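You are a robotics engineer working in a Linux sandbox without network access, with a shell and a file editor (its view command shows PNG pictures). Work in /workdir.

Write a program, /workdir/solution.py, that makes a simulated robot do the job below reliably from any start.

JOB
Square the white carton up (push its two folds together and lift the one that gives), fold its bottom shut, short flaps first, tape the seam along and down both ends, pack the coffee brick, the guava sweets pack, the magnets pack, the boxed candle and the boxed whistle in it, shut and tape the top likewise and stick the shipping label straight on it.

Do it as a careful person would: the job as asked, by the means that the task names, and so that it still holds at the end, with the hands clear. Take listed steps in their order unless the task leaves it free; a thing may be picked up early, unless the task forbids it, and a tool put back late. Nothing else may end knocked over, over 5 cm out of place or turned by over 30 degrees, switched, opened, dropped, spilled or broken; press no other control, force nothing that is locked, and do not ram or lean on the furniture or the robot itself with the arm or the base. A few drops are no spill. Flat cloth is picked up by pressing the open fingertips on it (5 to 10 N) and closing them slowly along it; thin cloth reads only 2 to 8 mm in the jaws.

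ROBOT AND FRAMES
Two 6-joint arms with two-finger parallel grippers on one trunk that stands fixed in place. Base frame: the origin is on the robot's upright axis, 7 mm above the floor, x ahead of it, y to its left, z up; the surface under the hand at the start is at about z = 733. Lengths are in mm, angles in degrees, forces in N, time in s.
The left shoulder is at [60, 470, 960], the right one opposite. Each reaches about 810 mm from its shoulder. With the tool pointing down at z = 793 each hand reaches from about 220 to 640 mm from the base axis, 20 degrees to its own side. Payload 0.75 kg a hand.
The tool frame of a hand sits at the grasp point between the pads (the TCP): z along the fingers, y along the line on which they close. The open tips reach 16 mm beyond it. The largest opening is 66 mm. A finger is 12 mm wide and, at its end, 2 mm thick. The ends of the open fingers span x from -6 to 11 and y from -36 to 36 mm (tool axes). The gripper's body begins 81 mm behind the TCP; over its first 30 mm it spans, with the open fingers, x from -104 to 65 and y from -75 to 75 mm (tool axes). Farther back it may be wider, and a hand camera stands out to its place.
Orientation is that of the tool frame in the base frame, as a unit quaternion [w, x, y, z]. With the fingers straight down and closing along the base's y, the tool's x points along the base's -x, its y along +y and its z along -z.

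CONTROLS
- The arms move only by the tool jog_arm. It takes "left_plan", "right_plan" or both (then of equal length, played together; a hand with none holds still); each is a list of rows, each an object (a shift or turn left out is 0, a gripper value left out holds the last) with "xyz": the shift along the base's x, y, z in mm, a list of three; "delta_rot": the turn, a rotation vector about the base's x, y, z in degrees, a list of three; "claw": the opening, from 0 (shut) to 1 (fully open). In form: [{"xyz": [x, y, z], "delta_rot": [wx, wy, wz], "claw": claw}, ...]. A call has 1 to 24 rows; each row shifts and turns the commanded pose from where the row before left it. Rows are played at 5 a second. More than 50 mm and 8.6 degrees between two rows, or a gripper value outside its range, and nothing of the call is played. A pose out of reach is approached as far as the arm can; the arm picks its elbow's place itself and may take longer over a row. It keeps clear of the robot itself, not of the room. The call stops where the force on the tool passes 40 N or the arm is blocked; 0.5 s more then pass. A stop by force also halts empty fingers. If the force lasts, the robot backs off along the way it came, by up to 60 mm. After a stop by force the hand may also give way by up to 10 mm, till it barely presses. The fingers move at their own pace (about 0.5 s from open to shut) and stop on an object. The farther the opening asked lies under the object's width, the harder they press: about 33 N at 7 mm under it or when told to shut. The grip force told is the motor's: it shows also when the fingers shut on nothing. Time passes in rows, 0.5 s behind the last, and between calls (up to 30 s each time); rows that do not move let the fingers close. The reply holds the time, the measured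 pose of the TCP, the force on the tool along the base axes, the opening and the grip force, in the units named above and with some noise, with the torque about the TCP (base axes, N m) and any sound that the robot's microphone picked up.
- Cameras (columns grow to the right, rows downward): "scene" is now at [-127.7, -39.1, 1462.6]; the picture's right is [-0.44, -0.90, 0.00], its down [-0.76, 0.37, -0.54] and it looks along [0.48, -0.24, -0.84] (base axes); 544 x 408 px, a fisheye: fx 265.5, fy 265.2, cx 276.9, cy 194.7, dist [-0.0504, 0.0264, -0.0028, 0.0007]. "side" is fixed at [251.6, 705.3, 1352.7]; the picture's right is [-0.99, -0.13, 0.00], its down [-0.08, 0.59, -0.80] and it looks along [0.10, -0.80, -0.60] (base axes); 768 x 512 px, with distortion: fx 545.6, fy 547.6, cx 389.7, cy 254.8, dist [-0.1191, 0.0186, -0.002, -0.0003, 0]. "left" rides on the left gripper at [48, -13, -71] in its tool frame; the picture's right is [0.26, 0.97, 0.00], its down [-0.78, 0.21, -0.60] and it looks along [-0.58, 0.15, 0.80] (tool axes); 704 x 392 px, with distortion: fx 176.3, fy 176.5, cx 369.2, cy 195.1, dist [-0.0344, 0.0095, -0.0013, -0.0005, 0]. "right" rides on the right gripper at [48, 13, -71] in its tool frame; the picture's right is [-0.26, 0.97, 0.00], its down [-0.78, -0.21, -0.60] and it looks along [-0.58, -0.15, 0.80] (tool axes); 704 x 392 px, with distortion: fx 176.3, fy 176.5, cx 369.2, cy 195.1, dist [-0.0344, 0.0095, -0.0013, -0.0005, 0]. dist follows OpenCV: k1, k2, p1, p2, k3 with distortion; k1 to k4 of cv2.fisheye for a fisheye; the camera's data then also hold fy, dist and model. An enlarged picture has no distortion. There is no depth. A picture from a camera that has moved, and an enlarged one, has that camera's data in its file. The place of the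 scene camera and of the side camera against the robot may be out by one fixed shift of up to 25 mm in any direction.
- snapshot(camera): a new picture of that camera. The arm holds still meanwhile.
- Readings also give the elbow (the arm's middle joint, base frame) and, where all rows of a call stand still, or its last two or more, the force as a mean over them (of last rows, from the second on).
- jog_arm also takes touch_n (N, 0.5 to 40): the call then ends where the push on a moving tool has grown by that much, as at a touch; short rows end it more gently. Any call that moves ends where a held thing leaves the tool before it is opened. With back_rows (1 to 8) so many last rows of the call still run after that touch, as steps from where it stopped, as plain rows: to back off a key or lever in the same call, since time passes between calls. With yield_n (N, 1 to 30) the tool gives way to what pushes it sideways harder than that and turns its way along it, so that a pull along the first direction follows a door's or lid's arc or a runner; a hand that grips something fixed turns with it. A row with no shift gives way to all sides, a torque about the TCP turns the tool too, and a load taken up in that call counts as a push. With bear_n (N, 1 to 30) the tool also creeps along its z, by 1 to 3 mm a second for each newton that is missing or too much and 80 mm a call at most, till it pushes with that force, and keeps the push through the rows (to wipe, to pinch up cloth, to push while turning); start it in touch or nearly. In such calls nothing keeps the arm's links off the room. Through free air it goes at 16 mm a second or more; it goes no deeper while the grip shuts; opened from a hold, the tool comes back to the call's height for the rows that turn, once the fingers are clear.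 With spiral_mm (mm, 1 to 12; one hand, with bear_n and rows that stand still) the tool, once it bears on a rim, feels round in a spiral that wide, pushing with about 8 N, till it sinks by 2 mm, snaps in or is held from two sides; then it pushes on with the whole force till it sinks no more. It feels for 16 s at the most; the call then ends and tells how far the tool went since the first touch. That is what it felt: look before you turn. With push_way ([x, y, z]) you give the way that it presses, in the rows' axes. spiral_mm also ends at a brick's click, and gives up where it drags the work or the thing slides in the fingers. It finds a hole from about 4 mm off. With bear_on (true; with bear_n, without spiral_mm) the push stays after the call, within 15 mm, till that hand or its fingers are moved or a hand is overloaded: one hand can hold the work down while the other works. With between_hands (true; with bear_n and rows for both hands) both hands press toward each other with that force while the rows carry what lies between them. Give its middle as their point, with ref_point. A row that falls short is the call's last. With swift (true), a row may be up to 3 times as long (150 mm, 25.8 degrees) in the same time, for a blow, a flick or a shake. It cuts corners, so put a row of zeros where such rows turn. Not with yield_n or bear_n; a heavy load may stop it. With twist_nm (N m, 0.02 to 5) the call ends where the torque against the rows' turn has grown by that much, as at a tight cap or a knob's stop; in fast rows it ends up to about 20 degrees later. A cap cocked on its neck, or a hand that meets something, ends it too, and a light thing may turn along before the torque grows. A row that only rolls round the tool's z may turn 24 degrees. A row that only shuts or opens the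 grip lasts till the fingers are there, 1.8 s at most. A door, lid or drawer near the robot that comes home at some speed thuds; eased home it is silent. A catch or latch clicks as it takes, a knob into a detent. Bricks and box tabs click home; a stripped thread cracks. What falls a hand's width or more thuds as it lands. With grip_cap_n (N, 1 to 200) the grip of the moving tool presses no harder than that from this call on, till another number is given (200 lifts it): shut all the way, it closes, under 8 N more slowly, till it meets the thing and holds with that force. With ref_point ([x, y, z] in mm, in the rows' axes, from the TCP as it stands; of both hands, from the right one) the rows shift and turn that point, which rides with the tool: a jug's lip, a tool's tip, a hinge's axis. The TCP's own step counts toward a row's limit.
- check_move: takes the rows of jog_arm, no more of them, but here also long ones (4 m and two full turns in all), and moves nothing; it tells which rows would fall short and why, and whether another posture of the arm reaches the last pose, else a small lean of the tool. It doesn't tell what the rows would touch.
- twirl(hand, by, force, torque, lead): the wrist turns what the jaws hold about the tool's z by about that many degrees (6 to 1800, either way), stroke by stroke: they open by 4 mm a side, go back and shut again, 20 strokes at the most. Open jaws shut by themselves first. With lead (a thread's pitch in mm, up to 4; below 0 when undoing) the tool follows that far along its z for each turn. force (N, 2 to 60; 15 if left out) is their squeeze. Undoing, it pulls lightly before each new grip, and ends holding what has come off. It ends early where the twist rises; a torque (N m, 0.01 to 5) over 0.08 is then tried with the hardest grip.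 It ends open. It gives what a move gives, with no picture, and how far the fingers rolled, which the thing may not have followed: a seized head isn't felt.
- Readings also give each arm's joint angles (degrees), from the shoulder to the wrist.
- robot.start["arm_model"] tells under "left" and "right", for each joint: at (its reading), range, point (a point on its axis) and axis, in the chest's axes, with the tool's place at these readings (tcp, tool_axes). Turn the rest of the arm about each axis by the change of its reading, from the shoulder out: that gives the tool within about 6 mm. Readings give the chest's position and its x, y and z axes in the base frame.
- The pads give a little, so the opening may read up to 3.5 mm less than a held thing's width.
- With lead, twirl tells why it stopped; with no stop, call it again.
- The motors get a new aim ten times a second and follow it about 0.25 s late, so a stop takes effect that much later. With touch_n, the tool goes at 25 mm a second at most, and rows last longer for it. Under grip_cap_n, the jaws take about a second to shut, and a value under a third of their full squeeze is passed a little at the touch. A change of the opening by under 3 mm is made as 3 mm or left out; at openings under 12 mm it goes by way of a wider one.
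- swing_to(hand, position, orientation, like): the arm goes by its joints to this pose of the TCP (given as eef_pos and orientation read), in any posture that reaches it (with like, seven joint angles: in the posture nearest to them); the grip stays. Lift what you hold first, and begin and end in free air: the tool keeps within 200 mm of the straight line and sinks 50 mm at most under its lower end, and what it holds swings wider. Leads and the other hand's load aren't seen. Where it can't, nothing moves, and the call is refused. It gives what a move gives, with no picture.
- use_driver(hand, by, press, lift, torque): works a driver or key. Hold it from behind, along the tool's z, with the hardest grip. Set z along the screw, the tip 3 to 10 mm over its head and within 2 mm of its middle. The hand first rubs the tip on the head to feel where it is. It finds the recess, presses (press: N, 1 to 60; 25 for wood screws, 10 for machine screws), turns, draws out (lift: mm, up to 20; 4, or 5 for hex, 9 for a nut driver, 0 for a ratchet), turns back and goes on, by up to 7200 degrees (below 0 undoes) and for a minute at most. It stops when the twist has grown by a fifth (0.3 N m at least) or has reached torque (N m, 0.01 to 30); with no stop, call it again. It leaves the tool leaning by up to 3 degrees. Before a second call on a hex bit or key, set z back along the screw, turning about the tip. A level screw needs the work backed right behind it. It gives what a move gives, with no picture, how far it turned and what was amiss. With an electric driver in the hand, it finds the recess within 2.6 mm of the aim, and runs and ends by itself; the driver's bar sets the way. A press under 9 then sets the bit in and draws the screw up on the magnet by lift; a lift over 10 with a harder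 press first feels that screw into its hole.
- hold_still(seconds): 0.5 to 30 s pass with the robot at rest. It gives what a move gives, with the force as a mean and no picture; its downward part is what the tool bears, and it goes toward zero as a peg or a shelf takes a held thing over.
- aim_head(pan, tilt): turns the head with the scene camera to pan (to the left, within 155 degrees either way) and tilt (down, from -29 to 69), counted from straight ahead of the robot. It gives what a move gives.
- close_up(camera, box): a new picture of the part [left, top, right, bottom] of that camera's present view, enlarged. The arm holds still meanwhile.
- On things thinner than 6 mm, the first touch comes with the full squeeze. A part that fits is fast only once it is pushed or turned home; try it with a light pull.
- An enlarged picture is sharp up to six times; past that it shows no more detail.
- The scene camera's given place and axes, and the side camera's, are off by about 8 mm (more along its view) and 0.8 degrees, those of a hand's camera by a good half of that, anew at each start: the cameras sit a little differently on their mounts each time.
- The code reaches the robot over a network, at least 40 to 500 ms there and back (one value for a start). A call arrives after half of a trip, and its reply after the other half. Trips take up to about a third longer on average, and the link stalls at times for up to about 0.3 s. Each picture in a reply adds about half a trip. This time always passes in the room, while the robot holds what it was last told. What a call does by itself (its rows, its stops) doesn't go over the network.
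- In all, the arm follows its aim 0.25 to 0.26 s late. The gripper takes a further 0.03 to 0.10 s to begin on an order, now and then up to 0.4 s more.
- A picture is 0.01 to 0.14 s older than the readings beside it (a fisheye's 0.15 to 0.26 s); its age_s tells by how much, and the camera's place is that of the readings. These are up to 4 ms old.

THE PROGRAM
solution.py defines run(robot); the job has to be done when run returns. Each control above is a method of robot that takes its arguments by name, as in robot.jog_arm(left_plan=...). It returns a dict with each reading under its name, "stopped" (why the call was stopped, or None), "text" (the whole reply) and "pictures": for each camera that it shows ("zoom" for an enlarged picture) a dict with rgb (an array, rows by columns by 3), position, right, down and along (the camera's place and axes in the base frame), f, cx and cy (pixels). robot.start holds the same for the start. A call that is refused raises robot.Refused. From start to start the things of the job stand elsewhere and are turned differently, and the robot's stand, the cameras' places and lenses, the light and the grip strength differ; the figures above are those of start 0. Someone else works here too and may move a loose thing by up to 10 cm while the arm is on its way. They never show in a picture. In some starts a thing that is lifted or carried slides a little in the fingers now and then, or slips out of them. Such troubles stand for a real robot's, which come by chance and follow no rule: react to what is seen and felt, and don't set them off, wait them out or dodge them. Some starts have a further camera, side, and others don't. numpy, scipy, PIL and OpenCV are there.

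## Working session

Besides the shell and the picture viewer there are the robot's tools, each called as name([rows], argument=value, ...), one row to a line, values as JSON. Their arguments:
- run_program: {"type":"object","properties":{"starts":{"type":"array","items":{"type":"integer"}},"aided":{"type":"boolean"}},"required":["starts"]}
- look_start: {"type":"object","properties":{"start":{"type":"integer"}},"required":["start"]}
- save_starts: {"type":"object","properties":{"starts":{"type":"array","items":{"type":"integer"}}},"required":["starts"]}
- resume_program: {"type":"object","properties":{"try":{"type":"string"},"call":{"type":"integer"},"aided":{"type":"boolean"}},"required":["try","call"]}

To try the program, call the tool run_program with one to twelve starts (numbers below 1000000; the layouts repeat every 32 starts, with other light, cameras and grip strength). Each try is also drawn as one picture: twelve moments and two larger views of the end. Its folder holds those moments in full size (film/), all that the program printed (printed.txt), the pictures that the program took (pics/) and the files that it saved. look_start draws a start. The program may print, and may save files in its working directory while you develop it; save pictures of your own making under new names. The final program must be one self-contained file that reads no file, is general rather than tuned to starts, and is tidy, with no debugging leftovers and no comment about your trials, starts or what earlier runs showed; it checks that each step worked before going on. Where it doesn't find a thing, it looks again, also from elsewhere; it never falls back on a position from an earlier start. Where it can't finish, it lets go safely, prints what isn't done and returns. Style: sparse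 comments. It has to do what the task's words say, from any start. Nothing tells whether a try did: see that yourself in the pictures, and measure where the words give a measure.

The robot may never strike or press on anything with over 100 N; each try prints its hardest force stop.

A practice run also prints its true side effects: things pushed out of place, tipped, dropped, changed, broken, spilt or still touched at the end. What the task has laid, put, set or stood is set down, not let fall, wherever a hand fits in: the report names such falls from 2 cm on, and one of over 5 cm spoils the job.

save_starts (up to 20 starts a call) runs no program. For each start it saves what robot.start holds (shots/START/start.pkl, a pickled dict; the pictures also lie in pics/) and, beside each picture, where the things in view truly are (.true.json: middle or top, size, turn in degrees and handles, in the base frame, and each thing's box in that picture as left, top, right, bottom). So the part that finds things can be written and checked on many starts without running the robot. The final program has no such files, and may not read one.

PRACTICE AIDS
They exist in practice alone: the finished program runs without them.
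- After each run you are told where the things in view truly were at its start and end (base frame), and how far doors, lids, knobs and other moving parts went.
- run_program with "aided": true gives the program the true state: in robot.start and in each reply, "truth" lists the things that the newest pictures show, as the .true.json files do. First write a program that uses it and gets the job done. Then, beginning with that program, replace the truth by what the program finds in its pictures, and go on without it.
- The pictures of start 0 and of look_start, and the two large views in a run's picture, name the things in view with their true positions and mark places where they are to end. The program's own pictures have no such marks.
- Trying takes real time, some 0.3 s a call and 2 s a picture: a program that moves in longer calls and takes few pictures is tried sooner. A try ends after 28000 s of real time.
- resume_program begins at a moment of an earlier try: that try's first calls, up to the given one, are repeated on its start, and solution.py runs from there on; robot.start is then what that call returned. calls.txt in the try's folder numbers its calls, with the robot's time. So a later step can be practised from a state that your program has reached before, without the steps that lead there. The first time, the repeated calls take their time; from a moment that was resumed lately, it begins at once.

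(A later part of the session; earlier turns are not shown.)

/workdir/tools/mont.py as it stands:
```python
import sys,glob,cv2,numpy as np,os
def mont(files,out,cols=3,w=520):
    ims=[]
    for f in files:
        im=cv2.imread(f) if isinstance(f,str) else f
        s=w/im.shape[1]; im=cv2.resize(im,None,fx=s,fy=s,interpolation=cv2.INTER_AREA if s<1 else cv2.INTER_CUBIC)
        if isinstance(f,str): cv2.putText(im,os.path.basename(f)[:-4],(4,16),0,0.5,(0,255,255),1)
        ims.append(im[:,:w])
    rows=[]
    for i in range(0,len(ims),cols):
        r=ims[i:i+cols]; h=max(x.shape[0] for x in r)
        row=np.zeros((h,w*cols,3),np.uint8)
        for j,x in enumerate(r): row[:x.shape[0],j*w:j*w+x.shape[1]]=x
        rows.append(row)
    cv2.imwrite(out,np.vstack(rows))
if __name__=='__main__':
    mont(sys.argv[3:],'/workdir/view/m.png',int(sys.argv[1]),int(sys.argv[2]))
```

```bash
cd /workdir && cat src/a_geometry.py src/b_arm.py
```

```text
"""Square up, tape, pack, close and label a carton with two soft arms. Units: mm, degrees, N."""
import itertools

import cv2
import numpy as np
from scipy.ndimage import map_coordinates
from scipy.optimize import least_squares
from scipy.spatial.transform import Rotation

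# ---------------------------------------------------------------- geometry

X, Y, Z = np.eye(3)
DOWN = np.diag([-1.0, 1.0, -1.0])
norm = np.linalg.norm


class Failed(Exception):
    pass


def vec(*values):
    return np.array(values, float)


def unit(v):
    return np.asarray(v, float) / norm(v)


def sin(a):
    return np.sin(np.radians(a))


def cos(a):
    return np.cos(np.radians(a))


def atan2(y, x):
    return np.degrees(np.arctan2(y, x))


def acos(c):
    return np.degrees(np.arccos(np.clip(c, -1, 1)))


def wrap(a, period=360):
    return (a + period / 2) % period - period / 2


def rx(a):
    c, s = cos(a), sin(a)
    return np.array([[1, 0, 0], [0, c, -s], [0, s, c]])


def ry(a):
    c, s = cos(a), sin(a)
    return np.array([[c, 0, s], [0, 1, 0], [-s, 0, c]])


def rz(a):
    c, s = cos(a), sin(a)
    return np.array([[c, -s, 0], [s, c, 0], [0, 0, 1]])


def rot(w):
    return cv2.Rodrigues(np.radians(np.asarray(w, float)))[0]


def rotvec(R):
    return Rotation.from_matrix(R).as_rotvec(degrees=True)


def pose(p=(0, 0, 0), R=None):
    T = np.eye(4)
    T[:3, 3] = p
    if R is not None:
        T[:3, :3] = R
    return T


def inv(T):
    return pose(-T[:3, :3].T @ T[:3, 3], T[:3, :3].T)


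def apply(T, points):
    return np.asarray(points, float) @ T[:3, :3].T + T[:3, 3]


def shifted(T, d):
    return pose(T[:3, 3] + d, T[:3, :3])


def nudged(T, x):
    return pose(T[:3, 3] + x[:3], rot(x[3:6]) @ T[:3, :3])


def offset(A, B):
    """The shift and turn that nudge pose A to pose B."""
    return np.r_[B[:3, 3] - A[:3, 3], rotvec(B[:3, :3] @ A[:3, :3].T)]


def axes(z, y):
    z = unit(z)
    x = unit(np.cross(y, z))
    return np.stack([x, np.cross(z, x), z], 1)


def heading(v):
    return atan2(v[1], v[0])


def between(A, B, step=25.0, turn=5.0):
    d = offset(A, B)
    n = int(max(norm(d[:3]) / step, norm(d[3:]) / turn)) + 1
    return [nudged(A, d * (i + 1) / n) for i in range(n)]


def through(poses, step=25.0, turn=5.0):
    return [T for A, B in zip(poses, poses[1:]) for T in between(A, B, step, turn)]


def box_corners(size):
    return np.array(list(itertools.product((-0.5, 0.5), repeat=3))) * size
# ---------------------------------------------------------------- arms

ELBOW = vec(59.55, 0, 300)
UPPER_ARM, FOREARM, HAND = norm(ELBOW), 300.0, 199.7
REACH = 594.0
JOINT_MIN = vec(-170, -100, 8, -171, -101, -171)
JOINT_MAX = vec(170, 67, 174, 171, 122, 171)
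DEAD_BAND = vec(0.16, 0.97, 0.42, 0.12, 0.2, 0.15)
STIFFNESS = vec(2.5, 4.5, 4.0, 1.2, 1.5, 0.4)  # N m per degree
TIP = 16.0
OPENING = 66.0


class Arm:
    """Kinematics of one arm. Poses and joints are true ones; the motors read them `error` short."""

    held = np.zeros((0, 4))
    opening = OPENING

    def __init__(self, name, reply):
        self.name = name
        self.side = 1 if name == "left" else -1
        self.shoulder = vec(60, 470 * self.side, 960)
        self.error = np.zeros(6)
        self.mount = np.zeros(6)
        self.lean = np.zeros(6)
        self.load = None
        self.read(reply)
        self.command = self.forward(self.q + self.sag(self.q))
        self.aim = self.q

    def read(self, reply):
        w, x, y, z = reply[self.name + "_orientation"]
        self.read_pose = pose(reply[self.name + "_eef_pos"], Rotation.from_quat([x, y, z, w]).as_matrix())
        q = np.delete(reply[self.name + "_joint angles"], 2)
        J = self.jacobian(q)[:3]
        miss = self.read_pose[:3, 3] - self.forward(q)[:3, 3]
        self.read_q = q + J.T @ np.linalg.solve(J @ J.T + np.eye(3), miss)
        self.width = reply[self.name + "_gripper_width"]
        self.force = np.array(reply[self.name + "_force"])

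    @property
    def q(self):
        return self.read_q + self.error

    @property
    def pose(self):
        return self.forward(self.q)

    @property
    def target(self):
        return self.forward(self.aim)

    def chain(self, q):
        s = -self.side
        waist = rz(s * q[0])
        elbow = self.shoulder + waist @ ry(q[1]) @ ELBOW
        forearm = waist @ ry(q[1] + q[2]) @ rz(s * q[3])
        wrist = elbow + FOREARM * forearm[:, 2]
        R = forearm @ ry(q[4]) @ rz(s * q[5])
        return waist, elbow, forearm, wrist, pose(wrist + HAND * R[:, 2], R)

    def forward(self, q):
        return self.chain(q)[4]

    def jacobian(self, q):
        """Shift (mm) and turn (degrees) of the tool for one degree of each joint."""
        waist, elbow, forearm, wrist, T = self.chain(q)
        s = -self.side
        about = np.array([s * Z, waist[:, 1], waist[:, 1], s * forearm[:, 2], forearm[:, 1], s * T[:3, 2]])
        levers = T[:3, 3] - np.array([self.shoulder, self.shoulder, elbow, wrist, wrist, wrist])
        return np.c_[np.radians(np.cross(about, levers)), about].T

    def postures(self, T):
        s = -self.side
        w = T[:3, 3] - HAND * T[:3, 2] - self.shoulder
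        d = norm(w)
        if d > REACH:
            return []
        slope = atan2(np.hypot(w[0], w[1]), w[2])
        lift = acos((UPPER_ARM**2 + d * d - FOREARM**2) / (2 * UPPER_ARM * d))
        drop = acos((FOREARM**2 + d * d - UPPER_ARM**2) / (2 * FOREARM * d))
        shoulder = slope - lift - atan2(ELBOW[0], ELBOW[2])
        M = (rz(heading(w)) @ ry(slope + drop)).T @ T[:3, :3]
        found = [vec(s * heading(w), shoulder, slope + drop - shoulder, s * atan2(k * M[1, 2], k * M[0, 2]),
                     k * acos(M[2, 2]), s * atan2(k * M[2, 1], -k * M[2, 0])) for k in (1, -1)]
        return [q for q in found if np.all(q - self.error > JOINT_MIN) and np.all(q - self.error < JOINT_MAX)]

    def track(self, poses, q=None):
        """Joints along a path of poses, or None where the arm cannot follow it."""
        q = self.aim if q is None else q
        path = []
        for T in poses:
            near = [p for p in self.postures(T) if np.abs(p - q).max() < 40]
            if not near:
                return None
            q = near[0]
            path.append(q)
        return path

    def sag(self, q):
        """How far the joints have to be sent on to bear the arm's own weight."""
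        waist, elbow, _, wrist, T = self.chain(q)
        out = np.diff([self.shoulder, elbow, wrist, T[:3, 3]], axis=0) @ waist[:, 0] / 300
        lift = self.jacobian(q)[2]
        return vec(0, out @ [-0.9, -0.8, -0.15], out @ [0, -0.35, -0.2], 0.125 * lift[3], 0.065 * lift[4],
                   -0.25 * self.side * T[2, 1])

    def give(self, q, force, point=(0, 0, 0)):
        """How far the joints yield to a force that acts at a point of the tool."""
        lever = self.forward(q)[:3, :3] @ point
        J = self.jacobian(q)
        return (np.degrees(J[:3]).T @ force + J[3:].T @ np.cross(lever, force)) / 1000 / STIFFNESS

    def order(self, q, push):
        """The pose to command so that the joints come to q in spite of friction, load and push."""
        self.lean = np.clip(self.lean + (q - self.aim) / 0.1, -1, 1)
        self.aim = q
        wanted = q - self.error + self.sag(q) + DEAD_BAND * self.lean
        if self.load is not None:
            wanted = wanted + self.give(q, self.load[0] * Z, self.load[1])
        if push is not None:
            wanted = wanted + self.give(q, push[:3], push[3:])
        return self.forward(wanted)

    def learn(self, gain=0.7):
        """A miss in free air tells that the robot's commanded pose is not quite where it is taken to be."""
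        self.command = nudged(self.command, gain * offset(self.target, self.pose))


class Stroke:
    """Joints for each row of a move, with the opening (mm) and the push (force, tool point) to go with them."""

    def __init__(self, arm, joints, width=None, push=None):
        if joints is None:
            raise Failed(f"the {arm.name} arm does not reach")
        self.arm, self.joints = arm, list(joints)
        self.widths = None if width is None else np.broadcast_to(width, len(self.joints))
        self.pushes = None if push is None else np.broadcast_to(push, (len(self.joints), 6))

    def order(self, i):
        i = min(i, len(self.joints) - 1)
        T = self.arm.order(self.joints[i], None if self.pushes is None else self.pushes[i])
        return T, None if self.widths is None else self.widths[i]


def stroke(arm, poses, width=None, push=None):
    return Stroke(arm, arm.track(poses), width, push)


def pushing(force, point=(0, 0, TIP)):
    return np.r_[force, point]


class Body:
    """The robot with its two arms and its cameras."""

    def __init__(self, robot):
        self.robot = robot
        self.left, self.right = self.arms = Arm("left", robot.start), Arm("right", robot.start)
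        self.head_error = np.zeros(6)
        self.views = {name: Picture(data) for name, data in robot.start["pictures"].items()}
        self.on_tool = {arm.name: inv(arm.read_pose) @ self.views[arm.name].pose for arm in self.arms}

    def call(self, control, **arguments):
        reply = getattr(self.robot, control)(**arguments)
        if "left_eef_pos" in reply:
            for arm in self.arms:
                arm.read(reply)
        return reply

    def play(self, *strokes, learn=True, **options):
        """Plays strokes together. Returns why the robot stopped early, or None."""
        orders = []
        last = [s.arm.command for s in strokes]
        for i in range(max(len(s.joints) for s in strokes)):
            goals = [s.order(i) for s in strokes]
            steps = [offset(A, B) for A, (B, _) in zip(last, goals)]
            n = int(max(max(norm(d[:3]) / 48, norm(d[3:]) / 8.4) for d in steps)) + 1
            orders += [[(nudged(A, d * (k + 1) / n), w) for A, d, (_, w) in zip(last, steps, goals)] for k in range(n)]
            last = [B for B, _ in goals]
        orders.append(orders[-1])
        for first in range(0, len(orders), 24):
            plans = {s.arm.name + "_plan": [self.row(s.arm, *both[k]) for both in orders[first:first + 24]]
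                     for k, s in enumerate(strokes)}
            stopped = self.call("jog_arm", **plans, **options)["stopped"]
            if stopped:
                for s in strokes:
                    s.arm.command, s.arm.aim = s.arm.read_pose, s.arm.q
                return stopped
        for s in strokes:
            if learn and s.pushes is None:
                s.arm.learn()
        return None

    @staticmethod
    def row(arm, T, width):
        d = offset(arm.command, T)
        arm.command = T
        row = {"xyz": d[:3].tolist(), "delta_rot": d[3:].tolist()}
        if width is not None:
            arm.opening = width
            row["claw"] = float(np.clip(width / OPENING, 0, 1))
        return row

    def settle(self, *arms, within=1.5, tries=4):
        for _ in range(tries):
            off = [a for a in arms if norm(offset(a.pose, a.target) * [1, 1, 1, 2, 2, 2]) > within]
            if not off:
                break
            self.play(*[Stroke(a, [a.aim]) for a in off])

    def line(self, arm, *poses, step=25.0, turn=5.0, width=None, push=None, **options):
        return self.play(stroke(arm, through([arm.target, *poses], step, turn), width, push), **options)

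    def grip(self, arm, width, **options):
        arm.opening = width
        rows = [{"claw": float(np.clip(width / OPENING, 0, 1))}] * 3
        self.call("jog_arm", **{arm.name + "_plan": rows}, **options)

    def placed(self, camera, picture):
        """Puts a picture's camera where it truly is."""
        if camera == "scene":
            picture.pose = nudged(picture.read_pose, self.head_error)
        else:
            arm = getattr(self, camera)
            picture.read_q = arm.read_q
            picture.pose = arm.pose @ nudged(self.on_tool[camera], arm.mount)
        return picture

    def snapshot(self, camera):
        self.views[camera] = Picture(self.call("snapshot", camera=camera)["pictures"][camera])
        return self.placed(camera, self.views[camera].copy())

    def close_up(self, camera, points):
        """An enlarged picture that holds these points."""
        view = self.placed(camera, self.views[camera].copy())
        size = vec(*view.rgb.shape[1::-1])
        uv = np.clip(view.project(points), 0, size)
        half = np.maximum(np.ptp(uv, axis=0) / 2, size / 12)
        middle = np.clip((uv.min(0) + uv.max(0)) / 2, half, size - half)
        box = [int(v) for v in np.r_[middle - half, middle + half]]
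        return self.placed(camera, Picture(self.call("close_up", camera=camera, box=box)["pictures"]["zoom"]))
```

```bash
cd /workdir && cat src/e_room.py exp/harness.py
```

```text
# ---------------------------------------------------------------- shapes and free paths

FINGER = np.array([(3.3 - 3.3 * k + s * (2.5 + 13.5 * k), 1 + 15 * k, 14 - 64 * k, 2.2 + 8.3 * k)
                   for k in (0, 0.1, 0.22, 0.38, 0.56, 0.77, 1) for s in (-1, 1)] + [(-9, 17, -68, 12), (9, 17, -68, 12)])
PALM = np.array([(0, y, -90, 19) for y in (-62, -38, -13, 13, 38, 62)]
                + [(-12, 0, -115, 33), (-52, 0, -128, 18), (-89, 0, -119, 30), (0, 0, -160, 36), (0, 0, -200, 40)])
LENS = np.array([(53, -13, -85, 13), (32, -8, -88, 9)])
PLATFORM = (pose([-80, 0, 783]), vec(500, 1400, 100))


def hand_spheres(arm, width):
    finger = FINGER + [0, width / 2, 0, 0]
    return np.vstack([finger, finger * [1, -1, 1, 1], PALM, LENS * [1, arm.side, 1, 1], arm.held])


def arm_spheres(arm, q, width):
    """Centres and radii of spheres that cover the arm, its hand and what it holds."""
    _, elbow, _, wrist, T = arm.chain(q)
    hand = hand_spheres(arm, width)
    links = np.vstack([np.linspace(wrist, elbow, 8)[1:], np.linspace(elbow, arm.shoulder, 6)[1:4]])
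    return np.vstack([apply(T, hand[:, :3]), links]), np.r_[hand[:, 3], [38] * 4, [50] * 6]


def gaps(centres, radii, boxes):
    """Distance of each box (pose, size) from each sphere."""
    frames, sizes = np.array([b[0] for b in boxes]), np.array([b[1] for b in boxes])
    d = np.abs((centres - frames[:, None, :3, 3]) @ frames[:, :3, :3]) - sizes[:, None] / 2
    return norm(np.maximum(d, 0), axis=2) + np.minimum(d.max(2), 0) - radii


def gap_between(a, b):
    return (norm(a[0][:, None] - b[0], axis=2) - a[1][:, None] - b[1]).min()


HALF_LENGTH, HALF_WIDTH, HALF_HEIGHT, FLAP, BOARD = 122.0, 87.0, 50.5, 86.5, 4.0


def hinge(k, end=1):
    """Frame of a flap's hinge in the carton's (x along, z to the top): x out of the wall, z along the unfolded flap.

    Flaps 0 and 2 are the short ones."""
    place = (HALF_WIDTH, 0, HALF_HEIGHT) if k % 2 else (HALF_LENGTH, 0, HALF_HEIGHT - BOARD)
    return pose(R=rz(90 * k) @ rx(90 - 90 * end)) @ pose(place)


def carton_boxes(C, upper=(0, 0, 0, 0), lower=(0, 0, 0, 0)):
    boxes = []
    for k in range(4):
        span = 2 * (HALF_LENGTH if k % 2 else HALF_WIDTH) - BOARD
        boxes.append((C @ hinge(k) @ pose([0, 0, -hinge(k)[2, 3]]), vec(BOARD, span + 2 * BOARD, 2 * HALF_HEIGHT)))
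        for end, folds in ((1, upper), (-1, lower)):
            boxes.append((C @ hinge(k, end) @ pose(R=ry(-folds[k])) @ pose([0, 0, FLAP / 2]), vec(BOARD, span, FLAP)))
    return boxes


def pointing(head, pitch, roll=0):
    """Tool axes for fingers that point along a heading and down by a pitch; unrolled, the small camera is below."""
    return rz(head) @ ry(90 + pitch) @ rz(roll)


def fingertip(point, R, y=0.0):
    return pose(point, R) @ pose([-3.3, -y, -TIP])


def joint_distance(a, b):
    return norm((a - b) * vec(1.3, 1.3, 1.2, 0.8, 0.8, 0.7))


def within_limits(arm, q):
    return np.all(q - arm.error > JOINT_MIN) and np.all(q - arm.error < JOINT_MAX)


def free_path(arm, goal, boxes, other, width, margin=25.0):
    """Corners of a path by the joints that keeps clear of the boxes and of the other arm's spheres."""

    def clearance(q):
        spheres = arm_spheres(arm, q, width)
        return min(gaps(*spheres, boxes).min(), gap_between(spheres, other))

    def clear(a, b):
        line = joint_line(a, b, 2)
        return all(clearance(q) > min(margin, *[c - 3 + joint_distance(q, end) for end, c in ends])
                   for k in (3, 1, 2, 0) for q in line[k::4])

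    def near(q):
        if random.random() < 0.5:
            return q + random.normal(size=6) * vec(15, 12, 15, 30, 25, 30) + random.random() * (PARKED - q) * [0.5, 1, 1, 0, 0, 0]
        T = arm.forward(q)
        away = random.uniform(0, 130) * Z - random.uniform(0, 110) * T[:3, 2] + random.normal(size=3) * 12
        return (arm.track(between(T, shifted(T, away)), q) or [q])[-1]

    random = np.random.default_rng(0)
    ends = [(q, clearance(q)) for q in (arm.aim, goal)]
    trees = [[arm.aim]], [[goal]]
    for k in range(500):
        mine, theirs = trees[k % 2], trees[1 - k % 2]
        path = mine[random.integers(len(mine))]
        q = near(path[-1]) if k else arm.aim
        if k and not (within_limits(arm, q) and arm.postures(arm.forward(q)) and clear(path[-1], q)):
            continue
        mine.append(path + [q])
        for rest in sorted(theirs, key=lambda p: joint_distance(p[-1], q))[:3]:
            if clear(q, rest[-1]):
                found, corners = (mine[-1] + rest[::-1])[::1 - 2 * (k % 2)], []
                while len(found) > 1:
                    found = found[next(i for i in range(len(found) - 1, 0, -1) if i == 1 or clear(found[0], found[i])):]
                    corners.append(found[0])
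                return corners
    return None


def travel(body, boxes, *goals):
    """Takes arms to (arm, joints, opening) through free air, together where they do not meet."""
    for order in (goals, goals[::-1]):
        at = {a: (a.aim, a.width) for a in body.arms}
        strokes = []
        for arm, goal, width in order:
            other = body.right if arm is body.left else body.left
            widest = max(arm.width, width or 0)
            corners = free_path(arm, goal, boxes, arm_spheres(other, *at[other]), widest)
            if corners is None:
                break
            rows = [q for a, b in zip([arm.aim] + corners, corners) for q in joint_line(a, b, 6.5) + [b]]
            late = np.clip(np.linspace(-1, 2, len(rows)), 0, 1)
            strokes.append(Stroke(arm, rows, None if width is None else np.where(late > 0, width, arm.opening)))
            at[arm] = goal, widest
        else:
            rows = itertools.zip_longest(*[s.joints for s in strokes])
            apart = len(strokes) == 1 or all(gap_between(*[arm_spheres(s.arm, s.joints[-1] if q is None else q, OPENING)
                                                           for s, q in zip(strokes, row)]) > 50 for row in rows)
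            for group in [strokes] if apart else [[s] for s in strokes]:
                stopped = body.play(*group)
                if stopped:
                    return stopped
            return None
    raise Failed("no free way for the " + " and ".join(g[0].name for g in goals) + " arm")


def entry(arm, poses):
    """Joints at the first of these poses from which the arm can follow them all, or None."""
    path = [poses[0]] + through(poses)
    tracks = [np.array(t) for t in (arm.track(path, q) for q in arm.postures(poses[0])) if t is not None]

    def cost(t):
        return joint_distance(t[0], arm.aim) + 20 * max(0, np.abs(t[:, [3, 5]]).max() - 155)

    return min(tracks, key=cost)[0] if tracks else None


# ================= development harness
import pickle, io, base64, zlib, time, traceback, json
np.set_printoptions(precision=1,suppress=True,linewidth=220)
_LOG=[]; _PICS=[]; _TRACE=[]
def _fmt(a):
    if isinstance(a,(float,np.floating)): return '%.2f'%a
    return str(a)
def log(*a): _LOG.append('%d t%.0f '%(SPY.n,SPY.t)+' '.join(map(_fmt,a)))
class Spy:
    def __init__(s,robot,n=0):
        s._r=robot; s.start=robot.start; s.Refused=robot.Refused; s.n=n; s.T={}; s.fresh=set(); s.t=robot.start.get('time_s',0); s.note(robot.start)
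    def note(s,r):
        if r.get('truth'): s.fresh={t['name'].replace('white carton ','') for t in r['truth']}
        for t in r.get('truth') or []: s.T[t['name'].replace('white carton ','')]=t
    def __getattr__(s,k):
        if k.startswith('__'): raise AttributeError(k)
        def f(**kw):
            r=getattr(s._r,k)(**kw); s.n+=1; s.note(r); s.t=r.get('time_s',s.t); s.last=r
            _TRACE.append((s.n,k,{a:b for a,b in r.items() if a not in('pictures','text')},kw))
            if k not in('snapshot','close_up'):
                x=[l for l in r['text'].split('\n') if not l.startswith(('left_','right_','chest','head','time','left joints','right joints','stops so far'))]
                if x: log('TEXT',x)
            return r
        return f
class _P(pickle.Pickler):
    def persistent_id(s,o):
        if isinstance(o,Spy): return '@spy'
        if isinstance(o,type) and globals().get(o.__name__) is o and o.__module__==__name__: return o.__name__
class _U(pickle.Unpickler):
    def persistent_load(s,n): return SPY if n=='@spy' else globals()[n]
def dumps(o):
    f=io.BytesIO(); _P(f).dump(o); return zlib.compress(f.getvalue(),3)
def loads(b): return _U(io.BytesIO(zlib.decompress(b))).load()
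def checkpoint(name,state):
    SPY.hold_still(seconds=.5); slim(state[0])
    open('ck_%s_%d.pkl'%(name,SPY.n),'wb').write(dumps((state,SPY.T))); log('CHECKPOINT',name,'real %.0f'%(time.time()-_T0))
def keep(name,*o): open('kp_%04d_%s.pkl'%(SPY.n,name),'wb').write(dumps((o,{k:SPY.T[k] for k in SPY.fresh})))
def shot(b,name,cam='side',at=None,size=300):
    if cam=='side':
        if at is None: rgb=SPY.snapshot(camera='side')['pictures']['side']['rgb']
        else:
            v=b.views['side']; uv=np.clip(v.project(box_corners([size*.6]*3)+at),0,[768,512])
            rgb=SPY.close_up(camera='side',box=[int(x) for x in np.r_[uv.min(0),uv.max(0)]])['pictures']['zoom']['rgb']
    else: rgb=(b.snapshot(cam) if at is None else b.close_up(cam,box_corners([size*.6]*3)+at)).rgb
    cv2.imwrite('v_%04d_%s.jpg'%(SPY.n,name),np.array(rgb,np.uint8)[...,::-1])
def angles():
    n=['right wall']+[a+' '+b+' flap' for b in('bottom','top') for a in('left','right','front','back')]
    v=['%.0f'%SPY.T[k]['now']+('' if k in SPY.fresh else '?') if k in SPY.T else '-' for k in n]
    c=SPY.T.get('white carton',{})
    return 'W%s/%s B[%s] T[%s] at %s y%s t%s%s'%(v[0],SPY.T.get('back wall',{}).get('now'),' '.join(v[1:5]),' '.join(v[5:]),c.get('centre'),c.get('yaw'),c.get('tilt'),'' if 'white carton' in SPY.fresh else '?')
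def run(robot):
    global SPY,_T0
    _T0=time.time(); SPY=Spy(robot,RESUME[1] if RESUME else 0); state=None
    if RESUME:
        state,T=loads(base64.b64decode(RESUME[0])); SPY.T={**T,**SPY.T}
    try: main(SPY,state)
    except Exception:
        log('|'.join(l.strip()[:110] for l in traceback.format_exc().split('\n')[3:] if l.strip()[:1] not in '~^').replace('File "solution.py",','\n')); print(traceback.format_exc().strip().split('\n')[-1])
    log('END real %.0f'%(time.time()-_T0))
    open('log.txt','w').write('\n'.join(_LOG)+'\n'); pickle.dump(_TRACE,open('trace.pkl','wb'))
def goto(b,*pairs,width=None):
    S=[]
    for a,T in pairs:
        P=a.postures(T)
        if not P: raise Failed(f'{a.name} no posture {T}')
        q=min(P,key=lambda q:np.abs(q-a.aim).sum()+1000*(q[4]*a.aim[4]<0)); S.append(Stroke(a,joint_line(a.aim,q),width))
    return b.play(*S)
def err(a): return offset(a.target,a.pose)
def slim(b):
    for v in b.views.values(): v.rgb=np.zeros_like(v.rgb); v.data=dict(v.data,rgb=v.rgb)
def begin(robot):
    b=Body(robot); table,scenes=calibrate(b); keep('scenes',scenes,table); b.snapshot('scene'); slim(b); checkpoint('cal',(b,table)); return b,table
def gun(R,tag=''):
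    g=SPY.T['red tape gun']; h=g.get('handles',[g['centre']])[0]
    log(tag,'gun' if 'red tape gun' in SPY.fresh else 'gun?',apply(inv(R.pose),g['centre']),apply(inv(R.pose),h),'w',R.width,'err',err(R),'F',R.force,*[(k,SPY.T[k]) for k in SPY.fresh if 'tape' in k and 'gun' not in k])
def tipat(F,side,p,t,cam_up=False,roll=0,x=3):
    return F@pose(p,rx(-side*t)@rz(-side*90+180*cam_up)@DOWN@rz(roll))@pose([-x,0,-TIP])
def both(b,A,B,step=15,pushes=(None,None),**kw):
    L,R=b.arms; n=max(len(between(L.target,A,step)),len(between(R.target,B,step)))
    return b.play(*[stroke(a,[nudged(a.target,offset(a.target,T)*(i+1)/n) for i in range(n)],push=p) for a,T,p in((L,A,pushes[0]),(R,B,pushes[1]))],**kw)
def branch(a,poses):
    P=[q for q in a.postures(poses[0]) if a.track(through(poses) or poses,q) is not None]
    if not P: raise Failed(f'{a.name} no branch {[len(a.postures(T)) for T in poses]}')
    return min(P,key=lambda q:np.abs(q-a.aim).sum())
def enter(b,*pairs,width=None):
    return b.play(*[Stroke(a,joint_line(a.aim,branch(a,P)),width) for a,P in pairs])
def tframe():
    """carton frame from truth: x=left, y=back, z=top"""
    T={k:SPY.T[k] for k in SPY.fresh or SPY.T}; A,B=[],[]
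    w=next((T[k]['now'] if k!='back wall' else 180-T[k]['now'] for k in('right wall','left wall','back wall') if k in T),SPY.T['right wall']['now'])
    mid={'left':vec(122,0,0),'right':vec(-122,0,0),'back':vec(-85*cos(w),1.7+85*sin(w),0),'front':vec(85*cos(w),-1.7-85*sin(w),0)}
    for n,m in mid.items():
        k=n+' wall' if n!='front' else 'white carton'; h=46.6 if n in('left','right') else 50.6
        if k in T: A.append(m); B.append(T[k]['centre'])
        for e,s in(('top',1),('bottom',-1)):
            if f'{n} {e} flap' in T: A.append(m+s*h*Z); B.append(T[f'{n} {e} flap']['pivot'])
    A,B=np.array(A),np.array(B); Rm=Rotation.align_vectors(B-B.mean(0),A-A.mean(0))[0].as_matrix()
    return pose(B.mean(0)-Rm@A.mean(0),Rm)
def report(b,t):
    C=tframe(); log(t,angles().split(' at')[0],C[:3,3],'h%.0f z%s'%(heading(C[:3,0]),np.round(np.degrees(np.arcsin(C[2,:3])))),err(b.left)[:3],err(b.right)[:3],b.left.force.round(),b.right.force.round())
def kframe():
    C=tframe(); h=heading(C[:3,0]); return pose(C[:3,3],rz(135+wrap(h-135,180)))
def troom(table,skip=()):
    B=[(pose([600,0,table-50]),vec(1200,2000,100)),PLATFORM]
    for n,t in SPY.T.items():
        if n in skip: continue
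        if n in('coffee brick','guava sweets pack','magnets pack','boxed candle','boxed whistle','label feeder','red tape gun'): B.append((pose(t['centre'],rz(t['yaw'])),vec(*t['size'])))
    if 'carton' not in skip:
        g=lambda e,o:[SPY.T.get(f'{n} {e} flap',{}).get('now',0) for n in o]
        B+=carton_boxes(tframe(),g('top',('left','back','right','front')),g('bottom',('left','front','right','back')))
    return B
def fly(b,B,*goals):
    G=[]
    for a,P,w in goals:
        q=entry(a,P) if isinstance(P,list) else P
        if q is None: raise Failed(f'{a.name} no entry {[len(a.postures(T)) for T in P]}')
        G.append((a,q,w))
    r=travel(b,B,*G)
    for a,q,w in G:
        if np.abs(a.q-q).max()>6: log('POSTURE OFF',a.name,a.q,q)
    return r
```

resume_program(try="025_start1", call=79, aided=true)

```text
start 1: the program ran to its end; ended at 197 s after 25 calls; force stops 4, the hardest at 60 N; side effects: order carton back is still touched; picture: runs/031_start1/film.png
truly, at the start (base frame, mm): white carton middle [433.0, -7.0, 745.0], turned -100.0 degrees; coffee brick middle [365.0, 309.0, 761.0], turned -56.0 degrees; white carton inside top [389.0, 1.0, 831.0], turned -100.0 degrees; guava sweets pack middle [524.0, 325.0, 758.0], turned 149.0 degrees; magnets pack middle [521.0, 165.0, 755.0], turned 177.0 degrees; boxed candle middle [633.0, 269.0, 762.0], turned 73.0 degrees; boxed whistle middle [641.0, 83.0, 760.0], turned -138.0 degrees; shipping label middle [708.0, -240.0, 818.0], turned -105.0 degrees; white carton back bottom flap middle [311.0, -158.0, 754.0], turned to 0.0 degrees (shut 90.0, open 0.0); white carton left bottom flap middle [350.0, 43.0, 752.0], turned to 0.0 degrees (shut 90.0, open 0.0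); white carton right bottom flap middle [309.0, -193.0, 748.0], turned to -0.0 degrees (shut 90.0, open 0.0); white carton left wall middle [438.0, 28.0, 752.0], turned to 2.0 degrees (shut 90.0, open 0.0); white carton front bottom flap middle [340.0, 9.0, 745.0], turned to 0.0 degrees (shut 90.0, open 0.0); white carton back wall middle [404.0, -174.0, 754.0], turned to 178.0 degrees (shut 90.0, open 0.0); white carton right wall middle [398.0, -209.0, 748.0], turned to 2.0 degrees (shut 90.0, open 0.0); white carton left top flap middle [527.0, 13.0, 752.0], turned to 0.0 degrees (shut 90.0, open 0.0)
truly, at the end (base frame, mm): white carton middle [393.0, -29.0, 746.0], turned -86.0 degrees; coffee brick middle [363.0, 320.0, 761.0], turned -57.0 degrees; guava sweets pack middle [524.0, 325.0, 758.0], turned 149.0 degrees; magnets pack middle [519.0, 182.0, 755.0], turned 173.0 degrees; boxed candle middle [633.0, 269.0, 762.0], turned 73.0 degrees; boxed whistle middle [652.0, 81.0, 760.0], turned -131.0 degrees; shipping label middle [708.0, -240.0, 818.0], turned -105.0 degrees; white carton back wall middle [398.0, -44.0, 919.0], turned to 95.2 degrees (shut 90.0, open 0.0); white carton back top flap middle [491.0, -38.0, 917.0], turned to 0.0 degrees (shut 90.0, open 0.0); white carton back bottom flap middle [304.0, -51.0, 919.0], turned to 1.2 degrees (shut 90.0, open 0.0); white carton left wall middle [387.0, 85.0, 832.0], turned to 84.8 degrees (shut 90.0, open 0.0); white carton right wall middle [404.0, -158.0, 832.0], turned to 84.8 degrees (shut 90.0, open 0.0); white carton left top flap middle [476.0, 91.0, 831.0], turned to 0.0 degrees (shut 90.0, open 0.0); white carton left bottom flap middle [312.0, 48.0, 831.0], turned to 45.4 degrees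 (shut 90.0, open 0.0); white carton right top flap middle [494.0, -152.0, 830.0], turned to -0.0 degrees (shut 90.0, open 0.0); white carton right bottom flap middle [315.0, -165.0, 833.0], turned to 0.0 degrees (shut 90.0, open 0.0)
truly, parts that move: white carton back bottom flap turns from 90 (shut) to 0 (open) degrees: 0 at the start, -1.2 to 1.2 on the way, 1.2 at the end; white carton left bottom flap turns from 90 (shut) to 0 (open) degrees: 0 at the start, 0 to 46.9 on the way, 45.4 at the end; white carton right bottom flap turns from 90 (shut) to 0 (open) degrees: -0 at the start, -0 to -0 on the way, 0 at the end; white carton left wall turns from 90 (shut) to 0 (open) degrees: 2 at the start, 2 to 85.8 on the way, 84.8 at the end; white carton front bottom flap turns from 90 (shut) to 0 (open) degrees: 0 at the start, 0 to 0 on the way, 0 at the end; white carton back wall turns from 90 (shut) to 0 (open) degrees: 178 at the start, 94.2 to 178 on the way, 95.2 at the end; white carton right wall turns from 90 (shut) to 0 (open) degrees: 2 at the start, 2 to 85.8 on the way, 84.8 at the end; white carton left top flap turns from 90 (shut) to 0 (open) degrees: 0 at the start, 0 to 0 on the way, 0 at the end
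```

```bash
cd /workdir && cat tools/last.sh tools/build.py tools/dry.py; tools/last.sh 3 500
```

```text
#!/bin/bash
# usage: last.sh [cols] [w] [rundir-prefix]
d=$(ls -d /workdir/runs/${3:-*} | tail -1); echo $d; cut -c1-260 $d/log.txt
rm -f /workdir/view/m.png; ls $d/v_*.jpg >/dev/null 2>&1 && python3 /workdir/tools/mont.py ${1:-4} ${2:-450} $d/v_*.jpg
import sys,glob,base64,re
src='\n\n'.join(open(f).read() for f in sorted(glob.glob('/workdir/src/*.py')))
res='None'
if len(sys.argv)>2:
    f=sorted(glob.glob(f'/workdir/runs/{sys.argv[2]+("" if "start" in sys.argv[2] else "*")}/ck_{sys.argv[3]}_*.pkl'))[0]; n=int(re.findall(r'_(\d+).pkl',f)[0])
    res='(%r,%d)'%(base64.b64encode(open(f,'rb').read()).decode(),n); print('resume',f.split('/')[3],n,len(res))
out=src+open('/workdir/exp/harness.py').read()+open(f'/workdir/exp/{sys.argv[1]}.py').read()+'\nRESUME='+res+'\n'
compile(out,'solution.py','exec'); open('/workdir/solution.py','w').write(out)
# runs solution.py's main from its checkpoint on a robot that follows perfectly
import sys,traceback
G={'__name__':'__main__'}
G=globals()
exec(compile(open('/workdir/solution.py').read(),'solution.py','exec'),G)
class Fake:
    n=0;t=0;fresh=set();Refused=KeyError
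    def __getattr__(s,k): return lambda **kw:{'stopped':None}
SPY=Fake(); state,SPY.T=loads(base64.b64decode(RESUME[0]))
def _call(self,control,**kw):
    SPY.n+=1
    for a in self.arms:
        a.read_q=a.aim-a.error; a.read_pose=a.forward(a.read_q)
    return {'stopped':None}
Body.call=_call
Body.snapshot=lambda s,c: s.placed(c,s.views[c].copy())
Body.close_up=lambda s,c,p: s.placed(c,s.views[c].copy())
shot=keep=checkpoint=lambda *a,**k:None
_play=Body.play
def play(self,*S,**kw):
    if '-v' in sys.argv:
        for s in S:
            q=np.array(s.joints); print(SPY.n,s.arm.name[0],len(q),q[-1].round(),'min|q4| %.0f'%np.abs(q[:,4]).min())
    return _play(self,*S,**kw)
Body.play=play
try: main(SPY,state); print('dry ok',SPY.n,'calls')
except Exception:
    print(''.join(l[:200] for l in traceback.format_exc().splitlines(True)[3:] if l.strip()[:1] not in '~^')); print(_LOG[-1:]); open('/workdir/solution.py','w').write('def run(robot): print("dry run failed")\nraise SystemExit\n(')
/workdir/runs/031_start1
80 t154 start W86/94.2 B[47 0 0? -1] T[0? -0 0? 0] [451.7  -5.9 831.9] h73 z[ 0. 89. -1.] [-3.  -0.7 -3.2] [-1.5 -0.  -1. ] [ 1.  1. -5.] [ 6.  2. -2.]
81 t157 TEXT ["right hand out of reach, approached as far as the arm can: row 10 (row 10: the arm can't take that pose from this posture; short by 7.0 mm and 7.0 degrees)"]
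82 t157 POSTURE OFF left [ 14.2  27.7 124.1 -63.8 -74.9  -7.9] [ 16.8  44.7 104.7 -64.4 -75.3 -62.2]
82 t157 POSTURE OFF right [ 27.8  15.2 125.8  62.4   1.1 -62.2] [ 43.1  35.2 139.1   0.5 -84.  -89.5]
83 t158 TEXT ["right hand out of reach, approached as far as the arm can: row 1 (row 1: the arm can't take that pose from this posture; short by 9.0 mm and 8.0 degrees)"]
84 t162 touch W86/94.2 B[47 0 0? -1] T[0 -0 0? 0] [451.7  -5.9 831.9] h72 z[ 0. 89. -1.] [-14.7  14.6  18.9] [ 12.6 -27.5  -4.4] [-4.  2.  3.] [-2. -4.  4.]
85 t164 squeeze W86/94.5 B[47 0 0? -1] T[0 -0 0? 0] [447.9 -15.4 831.9] h75 z[ 0. 89. -1.] [-24.8   1.9  19.2] [  7.8 -20.4  -3.9] [-0.  1.  1.] [-1. -2.  4.]
86 t169 0 W85/95.2 B[47 0? 0? -1] T[0 -0 0? 0] [408.2 -35.2 842.6] h88 z[ 5. 85. -1.] [-19.2   6.4  24.6] [  4.5 -19.2  -1.8] [ 4. -2. -5.] [-6. -2. -0.]
87 t173 23 W83/97.4 B[47 0 0? -1] T[0 -0 0? 0?] [397.1 -40.1 832.9] h94 z[ 0. 88. -2.] [-15.2   1.8  48. ] [  5.5 -18.6  -0.8] [-0.  1. 17.] [ 1. -0.  2.]
89 t175 free W85/94.9 B[46 0? 0? 1] T[0 -0 0? 0?] [395.2 -36.6 832.1] h94 z[ 0. 89. -1.] [-15.3  13.2  23.9] [ 13.8 -27.8  -1.2] [ 3. -4. -2.] [-7. -1.  1.]
92 t177 CHECKPOINT up real 21
93 t182 TEXT ["left hand out of reach, approached as far as the arm can: row 23 (row 23: the arm can't take that pose from this posture; short by 4.0 mm and 2.0 degrees)"]
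94 t183 TEXT ["left hand out of reach, approached as far as the arm can: row 1 (row 1: the arm can't take that pose from this posture; short by 5.0 mm and 3.0 degrees)"]
94 t183 POSTURE OFF left [ 32.2   1.8 127.4 -40.8   0.4  16.1] [ 33.9  10.7 107.6  53.2  44.  -86. ]
94 t183 POSTURE OFF right [  20.4   13.2  102.8 -133.1  -64.3   91.7] [  21.2   11.3  106.7 -127.9  -59.    80. ]
95 t186 fold 30 W85/94.9 B[46 0 0? 1] T[0 -0 0? 0] [395.2 -36.6 832.1] h94 z[ 0. 89. -1.] [23.4 32.3 -3.4] [ 0.9 -0.7  0.3] [-5.  4. -2.] [-6. -4.  0.]
96 t189 fold 60 W83/97.2 B[46 0 0? 1] T[0 -0 0? 0] [397.  -39.8 832.8] h94 z[-0. 88. -2.] [26.1 31.1 11. ] [ 4.  -2.6  8.6] [-6.  9. 10.] [-4. -9.  8.]
97 t190 fold 80 W82/97.5 B[46 0 0? 1] T[0 -0 0? 0] [397.3 -40.2 832.9] h94 z[ 0. 88. -2.] [29.4 29.6 32.7] [ 7.6 -4.3 30.2] [-8. 16. 22.] [ -8. -16.  23.]
98 t192 fold 90 W81/98.7 B[46 0 0? 1] T[0 -0 0? 0] [398.3 -41.9 832.9] h94 z[ 0. 87. -3.] [31.3 28.2 44.3] [11.9 -4.  42.4] [-9. 18. 26.] [ -9. -20.  33.]
99 t193 TEXT ['stopped in row 3 (right hand): the force on the tool passed its limit at 48 N (the readings are from after the stop); the commanded pose is now the measured one']
99 t193 fold 100 W81/98.9 B[46 0 0? 1] T[0 -0 0? 0] [398.4 -42.2 833. ] h94 z[ 0. 87. -3.] [0. 0. 0.] [0. 0. 0.] [ 1. -2.  4.] [ 0. -0.  3.]
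100 t194 TEXT ['stopped in row 4 (right hand): the force on the tool passed its limit at 44 N (the readings are from after the stop); the commanded pose is now the measured one']
100 t194 fold 110 W84/96.4 B[46 0 0? 1] T[0 -0 0? 0] [396.5 -38.6 832.4] h94 z[ 0. 88. -2.] [0. 0. 0.] [0. 0. 0.] [ 3. -6.  5.] [-1. -1.  3.]
101 t195 TEXT ['stopped in row 4 (right hand): the force on the tool passed its limit at 60 N (the readings are from after the stop); the commanded pose is now the measured one']
101 t195 fold 120 W85/95.3 B[46 0 0? 1] T[0 -0 0? 0] [395.5 -37.  832.1] h94 z[ 0. 89. -1.] [0. 0. 0.] [0. 0. 0.] [ 3. -4.  6.] [-3. -3.  5.]
103 t196 TEXT ['stopped in row 3 (right hand): the force on the tool passed its limit at 50 N (the readings are from after the stop); the commanded pose is now the measured one']
103 t196 back W85/95.2 B[45 0 0? 1] T[0 -0 0? 0] [395.4 -36.8 832.1] h94 z[ 0. 89. -1.] [0. 0. 0.] [0. 0. 0.] [ 4. -2.  7.] [-1. -2.  6.]
104 t196 END real 39
```

View /workdir/view/m.png

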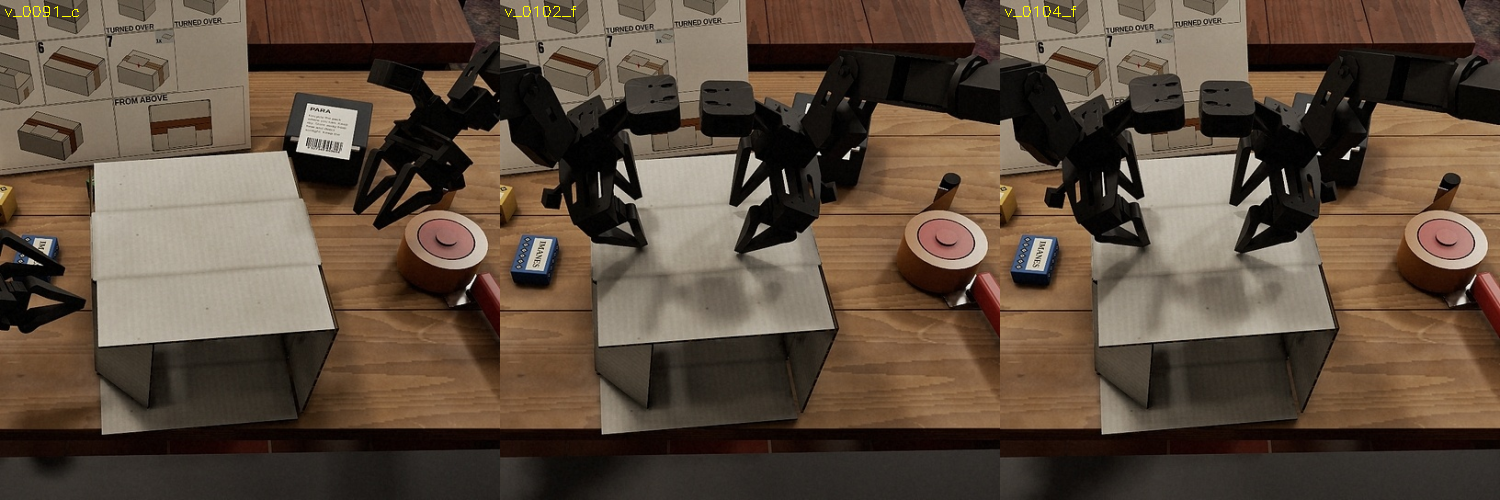

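```bash
cd /workdir && cat > /tmp/a.py <<'E'
import pickle,numpy as np
np.set_printoptions(precision=1,suppress=True,linewidth=200)
T=pickle.load(open('runs/031_start1/trace.pkl','rb'))
for n,k,r,kw in T:
    if n in(81,82,83,93,94):
        print(n,k,r['stopped'],r['time_s'],{a:len(b) for a,b in kw.items()})
        print(r['text'][:1500] if n==81 else '')
        for s in('left','right'):
            print(s,r[s+'_eef_pos'],r[s+'_joint angles'], np.sum([x['xyz'] for x in kw.get(s+'_plan',[{'xyz':[0,0,0]}])],0))
        if n==81:
            for x in kw['right_plan'][:14]: print(np.array(x['xyz']),np.array(x['delta_rot']))
E
python3 /tmp/a.py; cat src/d_calib.py; grep -l swing_to exp/*.py
```

```text
81 jog_arm None 156.7 {'left_plan': 24, 'right_plan': 24}
# ---------------------------------------------------------------- calibration on the table's grain

PARKED = vec(-5, -22, 104, 0, 98, 0)
SURVEY = [(30, 5, 110, 0, 60, 160), (52, 10, 115, -59, 41, 73), (18, 35, 66, 48, 100, 88), (12, 10, 120, 50, 72, -10),
          (0, 24, 80, 26, 100, -101), (61, 6, 119, -70, 61, -108)]
TIP_CORNERS = np.array([[x, y, TIP] for y in (-33.0, 33.0) for x in (8.2, -1.5)])


def grain(picture, plan):
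    """The table's grain seen from above, and where it shows."""
    view = picture.sample(plan.points)
    h, s, v = hsv(blur(view, 2))
    uv = picture.project(plan.points)
    a, b = np.gradient(uv, axis=0), np.gradient(uv, axis=1)
    sharp = np.abs(a[..., 0] * b[..., 1] - a[..., 1] * b[..., 0]) > 0.15 * plan.cell**2
    wood = (h >= 7) & (h <= 21) & (s > 55) & (s < 200) & (v > 45) & sharp
    wood = cv2.erode(wood.astype(np.float32), np.ones((7, 7)))
    light = np.log(view.astype(np.float32).sum(2) + 10)
    detail = blur(light, 0.8) - blur(light * wood, 3.5) / (blur(wood, 3.5) + 1e-4)
    return np.tanh(detail / 0.05) * wood, wood


def match_grain(picture, plan, reference, half, search, least):
    """Pairs of table points: where a patch lies by this picture, and where by the reference."""
    detail, wood = grain(picture, plan)
    cover = cv2.blur(wood, (2 * half + 1, 2 * half + 1))
    padded = np.pad(reference, search)
    pairs = []
    for i, j in itertools.product(*[range(half, n - half, 11) for n in wood.shape]):
        if cover[i, j] < 0.7:
            continue
        window = padded[i - half:i + half + 1 + 2 * search, j - half:j + half + 1 + 2 * search]
        score = cv2.matchTemplate(window, detail[i - half:i + half + 1, j - half:j + half + 1], cv2.TM_CCORR_NORMED)
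        _, top, _, (c, r) = cv2.minMaxLoc(score)
        if least < top < 0.999 and 0 < min(r, c) and max(r, c) < 2 * search:
            dr, dc = peak(*score[r - 1:r + 2, c]), peak(*score[r, c - 1:c + 2])
            pairs.append([plan.point(i, j), plan.point(i + r + dr - search, j + c + dc - search)])
    return np.array(pairs).reshape(-1, 2, 3)


def peak(before, top, after):
    return (before - after) / (2 * (before + after - 2 * top) - 1e-9)


def register(picture, plan, reference):
    """Pixels of a hand's picture with their table points in the reference, or None."""
    start, x = picture.pose, np.zeros(6)
    for half, search, least, slack, trust in ((20, 46, 0.35, 5, 3), (16, 8, 0.4, 2.5, 10), (14, 3, 0.5, 2, 100)):
        pairs = match_grain(picture, plan, reference, half, search, least)
        if len(pairs) < 20:
            return None
        model = cv2.estimateAffine2D if search > 20 else cv2.findHomography
        good = model(pairs[:, 0, :2].copy(), pairs[:, 1, :2].copy(), method=cv2.RANSAC, ransacReprojThreshold=slack)[1]
        pairs = pairs[good[:, 0] > 0]
        if len(pairs) < 12:
            return None
        pixels, points = picture.project(pairs[:, 0]), pairs[:, 1]
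        x = least_squares(lambda x: np.r_[(picture.project(points, nudged(start, x)) - pixels).ravel(),
                                          x * [1, 1, 1, 3, 3, 3] / trust], x, loss="soft_l1").x
        picture.pose = nudged(start, x)
    return (pixels, points) if len(pairs) >= 45 else None


def find_tips(pictures, tool_in_camera):
    """The corners of the open fingertips, which stay dark in all of a hand's pictures."""
    light = np.max([p.rgb.max(2) for p in pictures], 0)
    light = cv2.resize(light, None, fx=4, fy=4, interpolation=cv2.INTER_CUBIC)
    nominal = pictures[0].project(TIP_CORNERS, inv(tool_in_camera))
    u, v = np.int32(4 * nominal.mean(0))
    near = light[max(v - 150, 0):v + 150, max(u - 400, 0):u + 400]
    _, labels, stats, _ = cv2.connectedComponentsWithStats(np.uint8(light < np.percentile(near, [5, 60]) @ [0.6, 0.4]))
    rows, columns = np.nonzero((labels > 0) & (stats[labels, cv2.CC_STAT_AREA] > 30000))
    dark = (np.c_[columns, rows] - 1.5) / 4
    corners = []
    for corner, guess in zip(TIP_CORNERS, nominal):
        sx, sy = np.sign(corner[:2])
        edges = [-sx * X, vec(0.35 * sx, 0.4 * sy * (sx > 0), -1)]
        ends = pictures[0].project(corner + np.array(edges), inv(tool_in_camera))
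        outward = -unit(unit(ends[0] - guess) + unit(ends[1] - guess))
        close = dark[norm(dark - guess, axis=1) < 35]
        if len(close) < 100:
            return None
        corners.append(close[np.argsort(close @ outward)[-4:]].mean(0) + 0.5 * outward)
    return np.array(corners)


def solve_calibration(body, scene, plan, sightings, tips):
    """Fits the head camera's place, the table's height and each arm's joint and camera errors."""
    spread = np.r_[[20] * 3, [1] * 3, 30, np.tile([1, 0.7, 0.7, 2, 1.5, 2, 4, 4, 4, 0.35, 0.35, 0.35], 2)]
    sightings = [(arm, picture, pixels[::len(pixels) // 45], scene.project(points[::len(pixels) // 45]))
                 for arm, picture, pixels, points in sightings]

    def misses(x):
        own = {arm: x[7 + 12 * k:19 + 12 * k] for k, arm in enumerate(body.arms)}
        mount = {arm: nudged(body.on_tool[arm.name], own[arm][6:]) for arm in body.arms}
        out = []
        for arm, picture, pixels, in_scene in sightings:
            points = scene.on_level(in_scene, plan.z + x[6], nudged(scene.read_pose, x[:6]))
            camera = arm.forward(picture.read_q + own[arm][:6]) @ mount[arm]
            out.append(0.5 * (picture.project(points, camera) - pixels).ravel())
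        for arm, corners in tips.items():
            if corners is not None:
                out.append(2 * (body.views[arm.name].project(TIP_CORNERS, mount[arm]) - corners).ravel())
        return out

    x = np.zeros(31)
    for loss in ("soft_l1", "cauchy"):
        x = least_squares(lambda x: np.concatenate(misses(x) + [x / spread]), x, loss=loss, f_scale=2, x_scale=spread).x
    body.head_error = x[:6]
    for k, arm in enumerate(body.arms):
        arm.aim = arm.aim - arm.error + x[7 + 12 * k:13 + 12 * k]
        arm.error, arm.mount = x[7 + 12 * k:13 + 12 * k], x[13 + 12 * k:19 + 12 * k]
    return plan.z + x[6], [2 * m.std() for m in misses(x)]


def joint_line(q0, q1, step=5.0):
    weights = vec(1.3, 1.3, 1.2, 0.8, 0.8, 0.7)
    n = int(norm((q1 - q0) * weights) / step) + 1
    return [q0 + (q1 - q0) * (i + 1) / n for i in range(n)]


def calibrate(body):
    """Returns the table's height and the head's enlarged views of the table."""
    body.play(*[stroke(a, between(a.target, pose([*a.target[:2, 3], 1070], DOWN)), OPENING) for a in body.arms])
    body.play(*[Stroke(a, joint_line(a.aim, PARKED)) for a in body.arms])
    body.call("aim_head", pan=0, tilt=55)
    body.call("hold_still", seconds=0.6)
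    body.snapshot("scene")
    plan = Plan(741.0)
    scenes = [body.close_up("scene", box_corners([560, 400, 0]) + [480, y, plan.z]) for y in (330, -50, -430)]
    details, woods = zip(*[grain(p, plan) for p in scenes])
    reference = sum(details) / np.maximum(sum(woods), 1)
    pictures, sightings = {a: [] for a in body.arms}, []
    for q in SURVEY:
        body.play(*[Stroke(a, joint_line(a.aim, vec(*q)) + [vec(*q)] * 2) for a in body.arms])
        for arm in body.arms:
            picture = body.snapshot(arm.name)
            pictures[arm].append(picture)
            found = register(picture, plan, reference)
            if found:
                sightings.append((arm, picture, *found))
    body.play(*[Stroke(a, joint_line(a.aim, PARKED)) for a in body.arms])
    if min(sum(s[0] is a for s in sightings) for a in body.arms) < 3:
        raise Failed("the hands' cameras could not be matched to the table")
    tips = {a: find_tips(pictures[a], inv(body.on_tool[a.name])) for a in body.arms}
    table, misses = solve_calibration(body, scenes[1], plan, sightings, tips)
    log("calib", table, [len(s[2]) for s in sightings], np.array(misses), body.head_error, body.left.error, body.right.error)
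    return table, [body.placed("scene", p) for p in scenes]
exp/e2.pyTraceback (most recent call last):
  File "/tmp/a.py", line 7, in <module>
    print(r['text'][:1500] if n==81 else '')
          ~^^^^^^^^
KeyError: 'text'
```

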